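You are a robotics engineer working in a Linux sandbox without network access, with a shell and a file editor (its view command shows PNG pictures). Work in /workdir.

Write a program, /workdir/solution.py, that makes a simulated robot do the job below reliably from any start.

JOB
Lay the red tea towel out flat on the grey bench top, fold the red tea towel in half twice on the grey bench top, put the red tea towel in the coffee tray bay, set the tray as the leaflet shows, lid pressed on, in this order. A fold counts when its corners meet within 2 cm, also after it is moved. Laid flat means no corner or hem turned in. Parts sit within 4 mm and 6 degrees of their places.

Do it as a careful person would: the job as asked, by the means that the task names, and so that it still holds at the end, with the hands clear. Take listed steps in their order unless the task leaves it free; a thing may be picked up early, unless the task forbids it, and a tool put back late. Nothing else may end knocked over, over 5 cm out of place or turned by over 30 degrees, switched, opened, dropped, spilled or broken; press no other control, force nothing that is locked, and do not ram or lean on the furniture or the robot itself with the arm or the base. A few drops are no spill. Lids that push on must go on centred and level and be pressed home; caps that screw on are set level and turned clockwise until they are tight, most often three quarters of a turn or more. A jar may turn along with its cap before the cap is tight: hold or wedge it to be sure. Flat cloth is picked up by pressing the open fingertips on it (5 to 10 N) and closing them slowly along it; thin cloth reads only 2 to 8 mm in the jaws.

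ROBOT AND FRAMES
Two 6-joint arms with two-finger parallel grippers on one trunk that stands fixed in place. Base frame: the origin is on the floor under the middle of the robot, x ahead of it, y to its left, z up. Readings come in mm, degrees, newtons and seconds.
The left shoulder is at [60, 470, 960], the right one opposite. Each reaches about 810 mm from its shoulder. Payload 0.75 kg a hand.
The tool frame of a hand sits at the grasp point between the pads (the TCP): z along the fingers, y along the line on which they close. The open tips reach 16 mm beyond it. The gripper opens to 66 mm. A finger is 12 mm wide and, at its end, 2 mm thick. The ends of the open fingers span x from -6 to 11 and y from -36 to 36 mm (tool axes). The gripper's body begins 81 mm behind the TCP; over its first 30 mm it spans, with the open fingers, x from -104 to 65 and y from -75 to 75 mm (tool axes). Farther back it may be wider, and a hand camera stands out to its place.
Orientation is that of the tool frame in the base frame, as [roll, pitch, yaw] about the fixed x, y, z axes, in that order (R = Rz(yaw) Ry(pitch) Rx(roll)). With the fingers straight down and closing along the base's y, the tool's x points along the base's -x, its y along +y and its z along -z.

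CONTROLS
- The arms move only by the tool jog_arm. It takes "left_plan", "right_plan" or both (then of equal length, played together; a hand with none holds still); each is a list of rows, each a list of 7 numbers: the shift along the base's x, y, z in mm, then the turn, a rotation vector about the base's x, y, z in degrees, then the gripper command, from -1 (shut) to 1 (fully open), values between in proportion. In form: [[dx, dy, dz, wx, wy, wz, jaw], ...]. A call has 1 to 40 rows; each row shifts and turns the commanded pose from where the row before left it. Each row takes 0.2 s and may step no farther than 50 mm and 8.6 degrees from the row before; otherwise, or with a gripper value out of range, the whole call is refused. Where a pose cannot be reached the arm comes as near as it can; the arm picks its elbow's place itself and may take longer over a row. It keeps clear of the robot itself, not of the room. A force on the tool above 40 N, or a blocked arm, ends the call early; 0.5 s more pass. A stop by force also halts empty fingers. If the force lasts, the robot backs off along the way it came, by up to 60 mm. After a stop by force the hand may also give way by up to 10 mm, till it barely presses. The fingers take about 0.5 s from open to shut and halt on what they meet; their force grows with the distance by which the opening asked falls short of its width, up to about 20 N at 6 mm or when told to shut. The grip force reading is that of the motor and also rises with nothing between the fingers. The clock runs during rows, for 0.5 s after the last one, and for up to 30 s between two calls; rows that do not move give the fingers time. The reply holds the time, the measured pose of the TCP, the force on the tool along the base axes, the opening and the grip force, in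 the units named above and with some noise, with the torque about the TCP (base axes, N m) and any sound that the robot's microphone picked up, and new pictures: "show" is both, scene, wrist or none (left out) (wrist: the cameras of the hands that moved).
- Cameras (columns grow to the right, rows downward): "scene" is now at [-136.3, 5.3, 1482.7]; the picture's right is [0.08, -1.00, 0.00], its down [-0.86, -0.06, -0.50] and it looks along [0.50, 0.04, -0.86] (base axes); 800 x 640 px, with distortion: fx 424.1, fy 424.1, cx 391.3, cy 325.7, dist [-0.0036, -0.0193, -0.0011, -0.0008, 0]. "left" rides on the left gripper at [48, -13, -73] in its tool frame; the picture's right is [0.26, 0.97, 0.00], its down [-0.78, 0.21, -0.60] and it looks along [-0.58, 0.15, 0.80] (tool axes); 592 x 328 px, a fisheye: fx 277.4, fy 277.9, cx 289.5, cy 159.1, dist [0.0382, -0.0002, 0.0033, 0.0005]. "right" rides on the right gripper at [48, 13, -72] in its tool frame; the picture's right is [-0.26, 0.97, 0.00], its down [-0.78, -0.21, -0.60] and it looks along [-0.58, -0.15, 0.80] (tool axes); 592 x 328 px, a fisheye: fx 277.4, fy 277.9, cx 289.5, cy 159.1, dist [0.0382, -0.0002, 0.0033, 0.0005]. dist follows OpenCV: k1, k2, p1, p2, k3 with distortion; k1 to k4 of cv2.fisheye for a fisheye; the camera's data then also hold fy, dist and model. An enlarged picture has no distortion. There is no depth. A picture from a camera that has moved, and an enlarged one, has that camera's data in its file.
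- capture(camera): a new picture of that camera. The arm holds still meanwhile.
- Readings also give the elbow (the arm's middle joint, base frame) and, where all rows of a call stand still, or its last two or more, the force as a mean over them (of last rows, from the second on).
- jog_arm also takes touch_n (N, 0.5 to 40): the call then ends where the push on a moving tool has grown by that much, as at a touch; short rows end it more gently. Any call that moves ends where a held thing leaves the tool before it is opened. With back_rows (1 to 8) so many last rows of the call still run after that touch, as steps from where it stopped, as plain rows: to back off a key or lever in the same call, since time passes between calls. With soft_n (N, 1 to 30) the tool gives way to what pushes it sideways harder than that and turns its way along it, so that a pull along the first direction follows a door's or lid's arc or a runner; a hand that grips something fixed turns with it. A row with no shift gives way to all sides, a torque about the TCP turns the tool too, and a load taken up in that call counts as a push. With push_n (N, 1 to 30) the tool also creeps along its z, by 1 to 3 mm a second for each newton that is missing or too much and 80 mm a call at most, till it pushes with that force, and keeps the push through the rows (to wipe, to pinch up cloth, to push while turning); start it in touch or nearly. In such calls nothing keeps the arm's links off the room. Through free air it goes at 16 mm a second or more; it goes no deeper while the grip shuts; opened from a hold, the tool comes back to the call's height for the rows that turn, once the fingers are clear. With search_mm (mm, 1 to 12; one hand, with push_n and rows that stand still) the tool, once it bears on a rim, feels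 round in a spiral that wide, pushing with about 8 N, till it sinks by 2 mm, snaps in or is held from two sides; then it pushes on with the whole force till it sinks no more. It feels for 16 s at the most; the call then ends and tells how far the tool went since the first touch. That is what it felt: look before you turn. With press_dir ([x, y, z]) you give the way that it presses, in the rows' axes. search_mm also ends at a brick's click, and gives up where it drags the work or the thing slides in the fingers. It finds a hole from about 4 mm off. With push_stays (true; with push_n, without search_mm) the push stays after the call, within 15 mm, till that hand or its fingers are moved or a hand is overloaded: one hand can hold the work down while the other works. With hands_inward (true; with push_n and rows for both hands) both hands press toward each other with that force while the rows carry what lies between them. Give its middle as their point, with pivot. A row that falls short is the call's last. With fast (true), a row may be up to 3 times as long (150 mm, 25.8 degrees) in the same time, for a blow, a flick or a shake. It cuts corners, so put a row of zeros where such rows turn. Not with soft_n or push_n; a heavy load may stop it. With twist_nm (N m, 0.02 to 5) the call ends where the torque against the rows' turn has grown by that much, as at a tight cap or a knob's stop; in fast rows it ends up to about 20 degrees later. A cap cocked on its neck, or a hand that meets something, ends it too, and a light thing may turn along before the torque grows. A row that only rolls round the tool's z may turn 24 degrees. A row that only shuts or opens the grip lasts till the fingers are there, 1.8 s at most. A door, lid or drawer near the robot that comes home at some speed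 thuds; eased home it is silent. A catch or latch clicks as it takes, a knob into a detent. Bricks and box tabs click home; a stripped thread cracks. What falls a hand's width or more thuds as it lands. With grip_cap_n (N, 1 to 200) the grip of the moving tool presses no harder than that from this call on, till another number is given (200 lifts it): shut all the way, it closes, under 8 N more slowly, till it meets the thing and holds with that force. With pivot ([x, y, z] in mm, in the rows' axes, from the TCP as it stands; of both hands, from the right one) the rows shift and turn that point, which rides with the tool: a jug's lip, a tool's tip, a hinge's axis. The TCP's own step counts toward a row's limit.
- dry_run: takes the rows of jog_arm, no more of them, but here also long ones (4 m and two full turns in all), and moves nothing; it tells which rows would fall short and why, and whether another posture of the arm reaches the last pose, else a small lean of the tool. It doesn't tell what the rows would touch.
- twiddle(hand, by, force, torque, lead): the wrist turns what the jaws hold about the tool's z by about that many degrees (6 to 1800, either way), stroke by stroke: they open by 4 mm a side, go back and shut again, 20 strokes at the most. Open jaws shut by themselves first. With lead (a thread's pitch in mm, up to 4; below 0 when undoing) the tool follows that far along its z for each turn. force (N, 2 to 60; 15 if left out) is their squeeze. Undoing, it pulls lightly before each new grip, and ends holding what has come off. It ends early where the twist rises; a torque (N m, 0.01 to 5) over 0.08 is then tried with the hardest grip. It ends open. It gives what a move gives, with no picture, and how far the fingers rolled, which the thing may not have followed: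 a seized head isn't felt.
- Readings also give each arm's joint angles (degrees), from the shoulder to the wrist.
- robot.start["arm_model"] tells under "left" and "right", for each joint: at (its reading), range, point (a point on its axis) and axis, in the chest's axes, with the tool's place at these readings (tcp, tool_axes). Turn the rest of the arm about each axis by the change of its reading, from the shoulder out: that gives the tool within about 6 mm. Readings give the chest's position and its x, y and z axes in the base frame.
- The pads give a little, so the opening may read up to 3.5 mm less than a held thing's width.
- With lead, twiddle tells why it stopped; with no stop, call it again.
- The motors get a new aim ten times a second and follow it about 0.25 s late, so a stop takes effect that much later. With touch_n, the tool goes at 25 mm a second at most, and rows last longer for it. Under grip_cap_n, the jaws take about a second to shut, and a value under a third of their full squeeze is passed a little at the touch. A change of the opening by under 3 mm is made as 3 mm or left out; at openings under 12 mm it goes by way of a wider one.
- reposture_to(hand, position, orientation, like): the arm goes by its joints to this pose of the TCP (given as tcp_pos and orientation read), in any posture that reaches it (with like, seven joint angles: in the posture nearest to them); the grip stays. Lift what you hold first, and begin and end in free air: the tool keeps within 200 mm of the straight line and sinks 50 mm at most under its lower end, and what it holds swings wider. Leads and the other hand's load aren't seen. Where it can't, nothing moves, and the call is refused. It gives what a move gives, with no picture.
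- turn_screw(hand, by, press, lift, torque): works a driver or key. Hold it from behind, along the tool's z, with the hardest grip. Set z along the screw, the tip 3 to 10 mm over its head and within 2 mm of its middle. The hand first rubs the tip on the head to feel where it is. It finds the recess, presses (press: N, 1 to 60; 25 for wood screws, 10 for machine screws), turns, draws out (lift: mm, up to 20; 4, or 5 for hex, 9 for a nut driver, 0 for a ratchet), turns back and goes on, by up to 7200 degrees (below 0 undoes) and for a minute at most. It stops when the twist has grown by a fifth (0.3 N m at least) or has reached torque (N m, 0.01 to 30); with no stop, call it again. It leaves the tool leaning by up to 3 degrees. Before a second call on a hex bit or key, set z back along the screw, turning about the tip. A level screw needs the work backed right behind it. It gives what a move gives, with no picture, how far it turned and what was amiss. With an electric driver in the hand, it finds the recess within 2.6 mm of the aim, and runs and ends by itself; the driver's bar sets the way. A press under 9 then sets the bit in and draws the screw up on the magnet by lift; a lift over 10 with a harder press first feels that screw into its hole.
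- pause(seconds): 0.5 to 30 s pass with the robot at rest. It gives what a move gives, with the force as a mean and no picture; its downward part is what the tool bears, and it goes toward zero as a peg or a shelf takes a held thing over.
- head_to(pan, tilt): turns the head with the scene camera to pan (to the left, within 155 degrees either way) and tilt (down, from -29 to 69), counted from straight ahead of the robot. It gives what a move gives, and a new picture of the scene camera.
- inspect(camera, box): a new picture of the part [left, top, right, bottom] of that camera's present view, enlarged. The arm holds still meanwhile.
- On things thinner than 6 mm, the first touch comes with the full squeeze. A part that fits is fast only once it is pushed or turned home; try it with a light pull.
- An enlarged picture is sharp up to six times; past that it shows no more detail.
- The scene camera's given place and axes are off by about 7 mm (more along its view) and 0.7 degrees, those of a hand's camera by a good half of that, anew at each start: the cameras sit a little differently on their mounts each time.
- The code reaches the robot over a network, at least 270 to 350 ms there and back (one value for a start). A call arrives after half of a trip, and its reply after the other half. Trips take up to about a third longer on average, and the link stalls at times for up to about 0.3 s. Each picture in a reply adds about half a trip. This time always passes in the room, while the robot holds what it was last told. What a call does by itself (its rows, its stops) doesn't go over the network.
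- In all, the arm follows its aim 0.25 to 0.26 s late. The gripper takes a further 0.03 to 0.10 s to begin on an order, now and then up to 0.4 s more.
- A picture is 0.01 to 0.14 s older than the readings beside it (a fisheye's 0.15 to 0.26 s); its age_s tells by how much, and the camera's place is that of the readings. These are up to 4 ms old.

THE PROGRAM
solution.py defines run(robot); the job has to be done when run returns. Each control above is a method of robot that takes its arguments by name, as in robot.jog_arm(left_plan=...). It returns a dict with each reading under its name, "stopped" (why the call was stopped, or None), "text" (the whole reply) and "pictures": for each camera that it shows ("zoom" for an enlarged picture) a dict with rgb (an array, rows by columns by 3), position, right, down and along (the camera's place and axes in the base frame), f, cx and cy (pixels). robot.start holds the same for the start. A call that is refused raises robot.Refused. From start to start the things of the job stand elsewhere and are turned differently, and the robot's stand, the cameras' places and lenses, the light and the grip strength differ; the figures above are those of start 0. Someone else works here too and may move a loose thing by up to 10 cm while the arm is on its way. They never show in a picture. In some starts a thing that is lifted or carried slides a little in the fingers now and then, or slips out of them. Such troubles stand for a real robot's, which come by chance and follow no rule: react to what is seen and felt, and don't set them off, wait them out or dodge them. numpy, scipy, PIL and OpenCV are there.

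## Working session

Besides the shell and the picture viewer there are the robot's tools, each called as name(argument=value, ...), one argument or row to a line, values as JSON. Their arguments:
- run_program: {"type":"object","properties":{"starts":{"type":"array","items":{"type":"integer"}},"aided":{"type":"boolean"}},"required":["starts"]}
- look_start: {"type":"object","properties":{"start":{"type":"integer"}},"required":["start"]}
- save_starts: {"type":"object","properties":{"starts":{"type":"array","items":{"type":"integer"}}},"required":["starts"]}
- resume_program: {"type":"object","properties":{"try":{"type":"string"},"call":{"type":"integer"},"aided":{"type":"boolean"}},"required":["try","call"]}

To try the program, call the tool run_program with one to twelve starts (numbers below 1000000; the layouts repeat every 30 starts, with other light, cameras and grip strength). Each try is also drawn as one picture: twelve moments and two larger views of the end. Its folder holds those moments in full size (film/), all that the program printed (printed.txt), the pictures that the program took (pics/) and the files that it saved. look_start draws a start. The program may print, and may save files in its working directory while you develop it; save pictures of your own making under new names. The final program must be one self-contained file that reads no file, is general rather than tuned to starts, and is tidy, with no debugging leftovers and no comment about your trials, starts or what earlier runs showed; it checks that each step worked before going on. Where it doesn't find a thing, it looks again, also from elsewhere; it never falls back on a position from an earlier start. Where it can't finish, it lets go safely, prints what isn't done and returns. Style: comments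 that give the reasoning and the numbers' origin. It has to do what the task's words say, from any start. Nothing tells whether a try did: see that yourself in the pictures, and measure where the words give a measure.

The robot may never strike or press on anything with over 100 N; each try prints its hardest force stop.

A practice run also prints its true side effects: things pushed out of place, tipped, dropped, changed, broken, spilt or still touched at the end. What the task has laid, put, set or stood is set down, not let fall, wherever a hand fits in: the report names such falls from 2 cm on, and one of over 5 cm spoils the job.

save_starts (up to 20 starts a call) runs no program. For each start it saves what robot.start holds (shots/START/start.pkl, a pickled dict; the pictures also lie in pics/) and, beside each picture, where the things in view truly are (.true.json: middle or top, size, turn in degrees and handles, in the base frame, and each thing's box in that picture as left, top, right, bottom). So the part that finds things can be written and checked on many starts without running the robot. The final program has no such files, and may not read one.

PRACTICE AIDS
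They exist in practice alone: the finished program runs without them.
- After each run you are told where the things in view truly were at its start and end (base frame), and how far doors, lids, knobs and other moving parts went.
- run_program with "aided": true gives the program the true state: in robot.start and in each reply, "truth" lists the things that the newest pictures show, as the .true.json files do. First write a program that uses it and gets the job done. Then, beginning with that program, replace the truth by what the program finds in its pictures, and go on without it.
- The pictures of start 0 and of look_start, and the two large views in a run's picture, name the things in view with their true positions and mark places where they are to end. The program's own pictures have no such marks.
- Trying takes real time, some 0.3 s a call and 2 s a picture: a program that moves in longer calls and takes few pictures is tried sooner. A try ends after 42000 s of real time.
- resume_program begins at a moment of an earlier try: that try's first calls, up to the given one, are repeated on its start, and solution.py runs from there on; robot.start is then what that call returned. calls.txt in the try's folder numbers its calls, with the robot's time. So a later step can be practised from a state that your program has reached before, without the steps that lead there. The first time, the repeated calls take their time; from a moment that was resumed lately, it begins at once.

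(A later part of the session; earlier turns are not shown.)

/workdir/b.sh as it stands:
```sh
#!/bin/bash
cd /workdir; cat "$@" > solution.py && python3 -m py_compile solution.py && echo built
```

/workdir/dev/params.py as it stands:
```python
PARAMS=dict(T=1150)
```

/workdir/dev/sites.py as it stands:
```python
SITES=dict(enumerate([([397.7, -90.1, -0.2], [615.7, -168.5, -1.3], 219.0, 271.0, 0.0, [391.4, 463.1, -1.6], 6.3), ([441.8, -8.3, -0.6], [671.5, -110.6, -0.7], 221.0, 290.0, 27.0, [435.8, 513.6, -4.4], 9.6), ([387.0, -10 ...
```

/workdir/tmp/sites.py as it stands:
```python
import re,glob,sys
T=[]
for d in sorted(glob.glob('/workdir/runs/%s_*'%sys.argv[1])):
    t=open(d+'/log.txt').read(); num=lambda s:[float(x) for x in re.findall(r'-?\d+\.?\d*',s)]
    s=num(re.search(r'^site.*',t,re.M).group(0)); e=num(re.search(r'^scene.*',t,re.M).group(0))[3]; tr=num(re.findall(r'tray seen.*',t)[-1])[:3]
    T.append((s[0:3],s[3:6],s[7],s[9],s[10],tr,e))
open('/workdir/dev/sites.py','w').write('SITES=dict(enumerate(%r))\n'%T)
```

View /workdir/tmp/m.png

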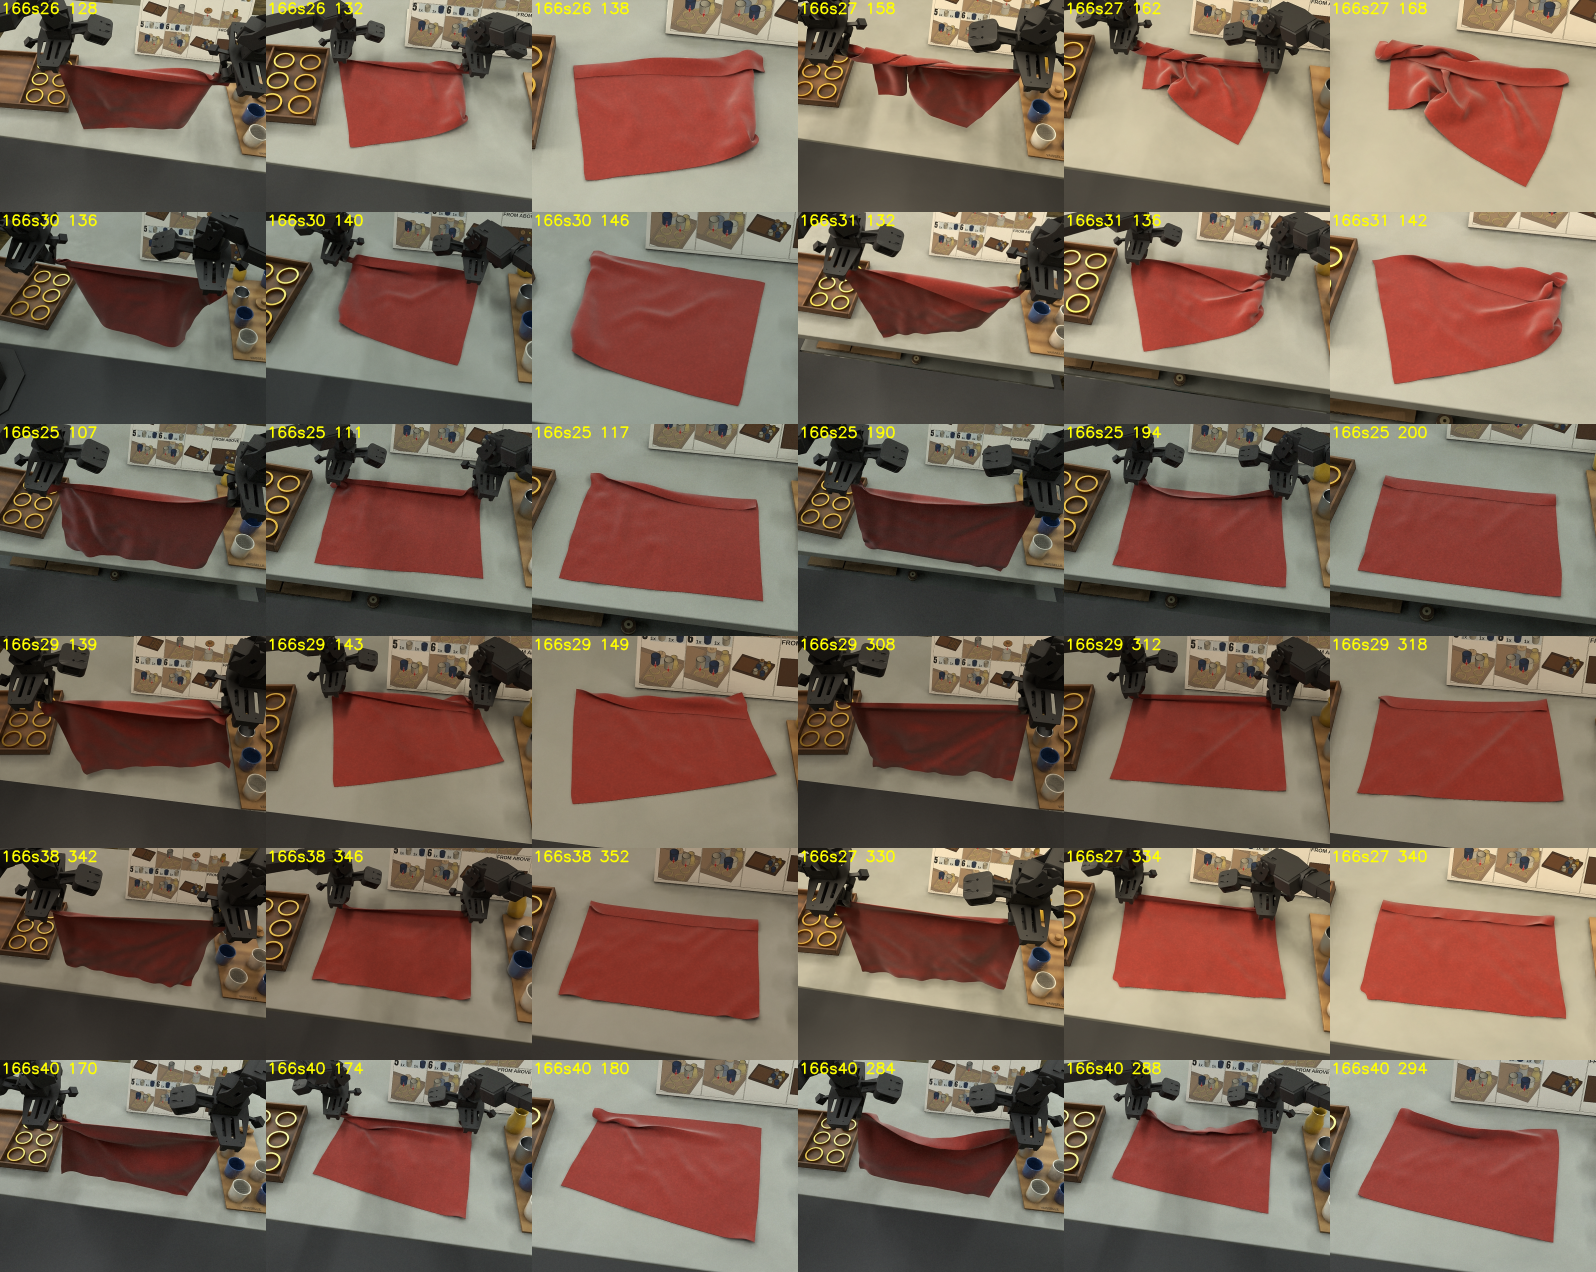

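```bash
cd /workdir; wc -l dev/*.py; cat bp.sh
```

```text
   278 dev/cloth.py
   228 dev/cloth_136.py
   236 dev/cloth_163.py
   229 dev/cloth_164.py
   259 dev/cloth_165.py
   369 dev/core.py
   311 dev/crock.py
    94 dev/dbg.py
     6 dev/e.py
     7 dev/e1.py
     8 dev/e10.py
    18 dev/e11.py
     4 dev/e12.py
    25 dev/e13.py
    33 dev/e14.py
    12 dev/e15.py
    27 dev/e16.py
    30 dev/e17.py
    15 dev/e18.py
     9 dev/e2.py
    12 dev/e3.py
     9 dev/e4.py
     4 dev/e5.py
    11 dev/e6.py
     9 dev/e7.py
    22 dev/e8.py
     9 dev/e9.py
    13 dev/e_play.py
    10 dev/e_x.py
   150 dev/fit.py
   215 dev/fold.py
   204 dev/fold_136.py
   205 dev/fold_163.py
   205 dev/fold_165.py
   204 dev/fold_flip.py
   182 dev/fold_margin.py
   203 dev/fold_tent.py
   155 dev/lay.py
   163 dev/lib0.py
    21 dev/m1.py
    27 dev/m2.py
    16 dev/m3.py
    22 dev/m4.py
     1 dev/params.py
    86 dev/pinch.py
   284 dev/see.py
     1 dev/sites.py
   240 dev/spread.py
   215 dev/spread_164.py
   236 dev/spread_165.py
   115 dev/things.py
   169 dev/towel.py
   150 dev/towel_old.py
    46 dev/vis.py
     5 dev/wrap.py
  5817 total
cd /workdir; echo "PARAMS=dict($2)" > dev/params.py; ./b.sh dev/core.py dev/fit.py dev/things.py dev/see.py dev/cloth.py dev/spread.py dev/fold.py dev/crock.py dev/dbg.py dev/sites.py dev/params.py dev/$1.py dev/wrap.py
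```

```bash
cd /workdir; cat dev/core.py
```

```text
import copy

import cv2
import numpy as np
from scipy import ndimage
from scipy.optimize import least_squares, linear_sum_assignment
from scipy.spatial import cKDTree
from scipy.spatial.transform import Rotation

# ---------------------------------------------------------------------------
# Geometry (mm, degrees, base frame)
# ---------------------------------------------------------------------------

UP = np.array([0.0, 0.0, 1.0])


def vec(*a):
    return np.array(a, float)


def unit(v):
    v = np.asarray(v, float)
    return v / (np.linalg.norm(v) + 1e-12)


def flat(v):
    return vec(v[0], v[1], 0)


def at_height(p, z):
    return vec(p[0], p[1], z)


def dist(a, b):
    """Distance as seen from above."""
    return float(np.hypot(a[0] - b[0], a[1] - b[1]))


def heading(v):
    return float(np.degrees(np.arctan2(v[1], v[0])))


def toward(deg):
    return vec(np.cos(np.radians(deg)), np.sin(np.radians(deg)), 0)


def wrap(deg):
    return (deg + 180) % 360 - 180


def turn(axis, deg):
    return Rotation.from_rotvec(unit(axis) * deg, degrees=True).as_matrix()


def about_y(deg):
    return turn([0, 1, 0], deg)


def about_z(deg):
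    return turn(UP, deg)


def rotation_vector(R):
    return Rotation.from_matrix(R).as_rotvec(degrees=True)


def between(R0, R1, t):
    return Rotation.from_rotvec(rotation_vector(R1 @ R0.T) * t, degrees=True).as_matrix() @ R0


def down(camera_side):
    """Fingers straight down, the hand camera (tool x) toward the given heading."""
    return about_z(camera_side + 180) @ about_y(180)


def leaning(R, way, deg):
    """R with the fingertips swung toward the horizontal direction `way`."""
    return turn(np.cross(flat(way), UP), deg) @ R


# ---------------------------------------------------------------------------
# Cameras
# ---------------------------------------------------------------------------

class View:
    """One picture with the geometry of the camera that took it."""

    def __init__(self, pic):
        self.rgb = np.ascontiguousarray(pic["rgb"])
        self.position = np.array(pic["position"], float)
        self.axes = np.column_stack([pic["right"], pic["down"], pic["along"]]).astype(float)
        self.f = vec(pic["f"], pic.get("fy", pic["f"]))
        self.centre = vec(pic["cx"], pic["cy"])
        self.k = np.array(pic.get("dist", np.zeros(5)), float)
        self.fisheye = pic.get("model") == "fisheye"

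    def corrected(self, error):
        """The same picture from a camera shifted (mm) and turned (degrees) about its own axes."""
        view = copy.copy(self)
        view.position = self.position + self.axes @ error[:3]
        view.axes = self.axes @ Rotation.from_rotvec(error[3:], degrees=True).as_matrix()
        return view

    def _bend(self, xy):
        x, y = xy[..., 0], xy[..., 1]
        k1, k2, p1, p2, k3 = self.k
        r2 = x * x + y * y
        s = 1 + r2 * (k1 + r2 * (k2 + r2 * k3))
        return np.stack([x * s + 2 * p1 * x * y + p2 * (r2 + 2 * x * x),
                         y * s + p1 * (r2 + 2 * y * y) + 2 * p2 * x * y], -1)

    def _spread(self, t):
        return 1 + sum(k * t ** (2 * i + 2) for i, k in enumerate(self.k))

    def pixel(self, points):
        d = (np.asarray(points, float) - self.position) @ self.axes
        if self.fisheye:
            r = np.hypot(d[..., 0], d[..., 1]) + 1e-9
            t = np.arctan2(r, d[..., 2])
            xy = d[..., :2] * (t * self._spread(t) / r)[..., None]
        else:
            xy = self._bend(d[..., :2] / np.maximum(d[..., 2:], 1e-3))
        return self.centre + self.f * xy

    def ray(self, uv):
        seen = (np.asarray(uv, float) - self.centre) / self.f
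        if self.fisheye:
            r = np.linalg.norm(seen, axis=-1, keepdims=True) + 1e-9
            t = r
            for _ in range(6):
                t = r / self._spread(t)
            d = np.concatenate([seen / r * np.sin(t), np.cos(t)], -1)
        else:
            xy = seen
            for _ in range(6):
                xy = xy + seen - self._bend(xy)
            d = np.concatenate([xy, np.ones_like(xy[..., :1])], -1)
            d /= np.linalg.norm(d, axis=-1, keepdims=True)
        return d @ self.axes.T

    def on_level(self, uv, z):
        d = self.ray(uv)
        return self.position + d * ((z - self.position[2]) / np.minimum(d[..., 2], -1e-3))[..., None]


# ---------------------------------------------------------------------------
# Arms
# ---------------------------------------------------------------------------

# Link lengths and the upper arm's crank, as robot.start["arm_model"] gives them.
UPPER_ARM, FOREARM, HAND, CRANK = 305.9, 300.0, 200.0, 11.31
TIP = 16.0          # the fingertips reach this far beyond the TCP
TIPS = vec(4, 0, TIP)
# Outline of a finger's end as its camera sees it (tool axes, y from the jaw's face), measured in a hand picture.
FINGER = np.array([[13.2, 8.5, -4], [9, 1, TIP], [9, 0.3, TIP], [-1, 0.3, TIP], [-5.4, 0.3, -9]])
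FULL_WIDTH = 66.0
# Half the play that friction leaves between aim and reading in waist, shoulder and elbow.
PLAY = vec(0.25, 0.58, 0.48)
# The joints' stiffness in N mm per degree, which matches how the force grows when the hand presses.
STIFFNESS = vec(750, 4600, 4000, 175, 650, 175)


class Arm:
    """One arm. Every move is planned from the measured pose, with the joints' play taken up."""

    def __init__(self, bot, name):
        self.bot, self.name = bot, name
        self.side = 1 if name == "left" else -1
        self.shoulder = vec(60, 470 * self.side, 960)
        self.slack = np.zeros(3)    # the side of its play on which each joint rests, -1 to 1
        self.strain = np.zeros(6)   # how far each joint's command lies beyond it while the hand bears on something
        self.jaw = 1.0 if self.width > 30 else -1.0
        self.camera_error = np.zeros(6)

    p = property(lambda self: np.array(self.bot.now[self.name + "_tcp_pos"], float))
    R = property(lambda self: Rotation.from_euler("xyz", self.bot.now[self.name + "_orientation"], degrees=True).as_matrix())
    tips = property(lambda self: self.p + self.R @ TIPS)
    width = property(lambda self: self.bot.now[self.name + "_gripper_width"])
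    force = property(lambda self: np.array(self.bot.now[self.name + "_ft_force"], float))

    def bearing(self, p):
        return heading(flat(p) - self.shoulder)

    def radial(self, p, pitch, roll=0):
        """The tool in the arm's own plane: pitch 0 is level, 90 down; roll 0 has the camera below."""
        return about_z(self.bearing(p)) @ about_y(90 + pitch) @ about_z(roll)

    def joints(self, p, R):
        """Waist, shoulder, elbow, forearm roll, wrist pitch and wrist roll for a pose."""
        w = p - HAND * R[:, 2] - self.shoulder
        d = min(np.linalg.norm(w), UPPER_ARM + FOREARM - 0.01)
        lift = np.degrees(np.arccos((UPPER_ARM ** 2 + d * d - FOREARM ** 2) / (2 * UPPER_ARM * d)))
        bend = np.degrees(np.arccos((d * d - UPPER_ARM ** 2 - FOREARM ** 2) / (2 * UPPER_ARM * FOREARM)))
        waist = heading(w)
        shoulder = np.degrees(np.arctan2(np.hypot(w[0], w[1]), w[2])) - lift - CRANK
        M = (about_z(waist) @ about_y(shoulder + bend + CRANK)).T @ R
        pitch, roll = np.degrees(np.arccos(np.clip(M[2, 2], -1, 1))), heading(M[:, 2])
        N = (about_z(roll) @ about_y(pitch)).T @ M
        return vec(waist, shoulder, bend + CRANK, roll, pitch, heading(N[:, 0]))

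    def pose(self, q):
        waist = about_z(q[0])
        fore = waist @ about_y(q[1] + q[2])
        R = fore @ about_z(q[3]) @ about_y(q[4]) @ about_z(q[5])
        upper = waist @ about_y(q[1] + CRANK)
        return self.shoulder + UPPER_ARM * upper[:, 2] + FOREARM * fore[:, 2] + HAND * R[:, 2], R

    def reaches(self, p, R):
        """True with a few degrees in hand at the shoulder (70), elbow and wrist (126, 175) limits."""
        q = self.joints(p, R)
        return q[1] < 66 and q[2] > 28 and abs(q[3]) < 168 and 8 < q[4] < 121 and abs(q[5]) < 168

    def _aim(self, p, R):
        """The command that brings the arm to rest at a pose, given its sag and its play."""
        q = self.joints(p, R) + self.strain
        q[:3] += vec(0, -0.0022 * dist(p, self.shoulder), -0.5) + PLAY * self.slack
        return self.pose(q)

    def aims(self, way):
        """Commands for the present pose and for each (p, R) of a way."""
        p0, R0 = self.p, self.R
        out = [self._aim(p0, R0)]
        self.strain = np.zeros(6)
        for p, R in way:
            p, R = np.asarray(p, float), R0 if R is None else R
            t = 1 - min(1.0, 15 / (np.linalg.norm(p - p0) + 1e-6))
            change = (self.joints(p, R) - self.joints(p0 + (p - p0) * t, between(R0, R, t)))[:3]
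            self.slack = np.where(np.abs(change) > 0.09, np.sign(change), self.slack)
            out.append(self._aim(p, R))
            p0, R0 = p, R
        return out

    def arc(self, p, R, n=8, start=None):
        """Waypoints along which all joints turn evenly, so that the wrist never flips."""
        q0, q1 = self.joints(*(start or (self.p, self.R))), self.joints(p, R)
        return [self.pose(q0 + (q1 - q0) * t) for t in np.linspace(0, 1, n + 1)[1:]]

    def move(self, *way, **how):
        return self.bot.move({self: way}, **how)

    def go(self, p, R=None, **how):
        return self.move((p, R), **how)

    def bear(self, p, R, **how):
        """Aim at a pose below a surface: the soft arm then presses with 0.5 to 1.3 N for each mm."""
        reply = self.go(p, R, **how)
        if not reply["stopped"]:
            self.strain = self.joints(p, R) - self.joints(self.p, self.R)
        return reply

    def load(self, force):
        """Press with the fingertips by so much more. Each joint takes up just its share, so they do not skid."""
        q = self.joints(self.p, self.R)
        levers = np.array([(p + R @ TIPS - self.tips) / np.radians(0.1) for p, R in map(self.pose, q + 0.1 * np.eye(6))])
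        p0, R0 = self.pose(q + self.strain)
        self.strain = self.strain + levers @ force / STIFFNESS
        p1, R1 = self.pose(q + self.strain)
        if self.rows([[*(p1 - p0) / 3, *rotation_vector(R1 @ R0.T) / 3, self.jaw]] * 3 + still(self, 3))["stopped"]:
            self.strain = np.zeros(6)
        return self.strain.any()

    def settle(self, p, R, within=1.5, tries=4, **how):
        """Go to a pose and correct until the reading agrees with it."""
        for _ in range(tries):
            self.go(p, R, **how)
            if np.linalg.norm(self.p - p) < within:
                break

    def rows(self, rows, **options):
        return self.bot.rows({self: rows}, **options)

    def grip(self, width, **options):
        return self.rows([[0, 0, 0, 0, 0, 0, jaw_for(width)]], **options)

    def swing(self, p, R, **how):
        return self.move(*self.arc(p, R), **how)

    def look(self):
        return View(self.bot.call("capture", camera=self.name)["pictures"][self.name]).corrected(self.camera_error)

    def calibrate(self):
        """Find the open fingertips in the hand's picture and put its camera right by them.

        The fingers are dark, so this needs something lighter behind them; it tells whether that was so."""
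        view = View(self.bot.call("capture", camera=self.name)["pictures"][self.name])
        light = np.log(cv2.GaussianBlur(view.rgb.max(2).astype(np.float32), (0, 0), 0.7) + 10)
        points, seen, search = [], [], 26
        for side in (-1, 1):
            outline = self.p + ((FINGER + [0, self.width / 2, 0]) * [1, side, 1]) @ self.R.T
            uv = view.pixel(outline)
            left, top = origin = np.floor(uv.min(0)).astype(int) - 5
            columns, rows = np.ceil(uv.max(0)).astype(int) + 6 - origin
            edge = np.zeros((rows, columns), np.float32)
            for a, b in zip(uv[:-1], uv[1:]):
                outward = 1.5 * side * unit([a[1] - b[1], b[0] - a[0]])
                for point in np.linspace(a, b, 2 * int(np.linalg.norm(b - a)) + 2):
                    for sign in (1, -1):
                        edge[tuple(np.round(point + sign * outward - origin).astype(int)[::-1])] += sign
            window = light[top - search:top + rows + search, left - search:left + columns + search]
            _, contrast, _, at = cv2.minMaxLoc(cv2.matchTemplate(window, edge / edge.clip(0).sum(), cv2.TM_CCORR))
            if contrast < 0.4:
                return False
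            points.append(outline[2])
            seen.append(uv[2] + at - search)
        likely = vec(2.5, 2.5, 4, 0.35, 0.35, 0.35)     # the size of the mount's errors, as specified
        self.camera_error = least_squares(
            lambda e: np.concatenate([(view.corrected(e).pixel(points) - seen).ravel(), e / likely]), np.zeros(6)).x
        return True


def still(arm, n):
    return [[0, 0, 0, 0, 0, 0, arm.jaw]] * n


def jaw_for(width):
    return float(np.clip(2 * width / FULL_WIDTH - 1, -1, 1))


class Bot:
    """The robot with its latest readings."""

    def __init__(self, robot):
        self.robot = robot
        self.now = dict(robot.start)
        self.scene = View(robot.start["pictures"]["scene"]) if "scene" in robot.start.get("pictures", {}) else None
        self.scene_error = np.zeros(6)
        self.left, self.right = Arm(self, "left"), Arm(self, "right")

    def call(self, control, **arguments):
        reply = getattr(self.robot, control)(**arguments)
        self.now.update(reply)
        if "scene" in reply.get("pictures", {}):
            self.scene = View(reply["pictures"]["scene"]).corrected(self.scene_error)
        return reply

    def rows(self, plans, **options):
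        for arm, rows in plans.items():
            arm.jaw = rows[-1][6]
        return self.call("jog_arm", **{arm.name + "_plan": np.array(rows, float).tolist() for arm, rows in plans.items()},
                         **options)

    def move(self, ways, step=35, twist=7.5, width=None, **options):
        """Move one arm or both in step through their waypoints; `step` is mm per 0.2 s row."""
        aims = {arm: arm.aims(way) for arm, way in ways.items()}
        plans = {arm: [] for arm in ways}
        for i in range(len(next(iter(ways.values())))):
            legs = {arm: np.concatenate([a[i + 1][0] - a[i][0], rotation_vector(a[i + 1][1] @ a[i][1].T)])
                    for arm, a in aims.items()}
            n = int(np.ceil(max(max(np.linalg.norm(leg[:3]) / step, np.linalg.norm(leg[3:]) / twist, 1)
                                for leg in legs.values())))
            for arm, leg in legs.items():
                if width is not None:
                    arm.jaw = jaw_for(width)
                plans[arm] += [(leg / n).tolist() + [arm.jaw]] * n
        for first in range(0, len(next(iter(plans.values()))), 40):
            reply = self.rows({arm: rows[first:first + 40] for arm, rows in plans.items()}, **options)
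            if reply["stopped"]:
                break
        return reply

    def zoom(self, point, size):
        """An enlarged picture, `size` scene pixels wide, around a point."""
        rows, columns = self.scene.rgb.shape[:2]
        half = np.minimum(vec(size, 0.8 * size), vec(columns, rows)) / 2
        middle = np.clip(self.scene.pixel(point), half, vec(columns, rows) - half)
        box = [int(a) for a in (*(middle - half), *(middle + half))]
        return View(self.call("inspect", camera="scene", box=box)["pictures"]["zoom"]).corrected(self.scene_error)
```

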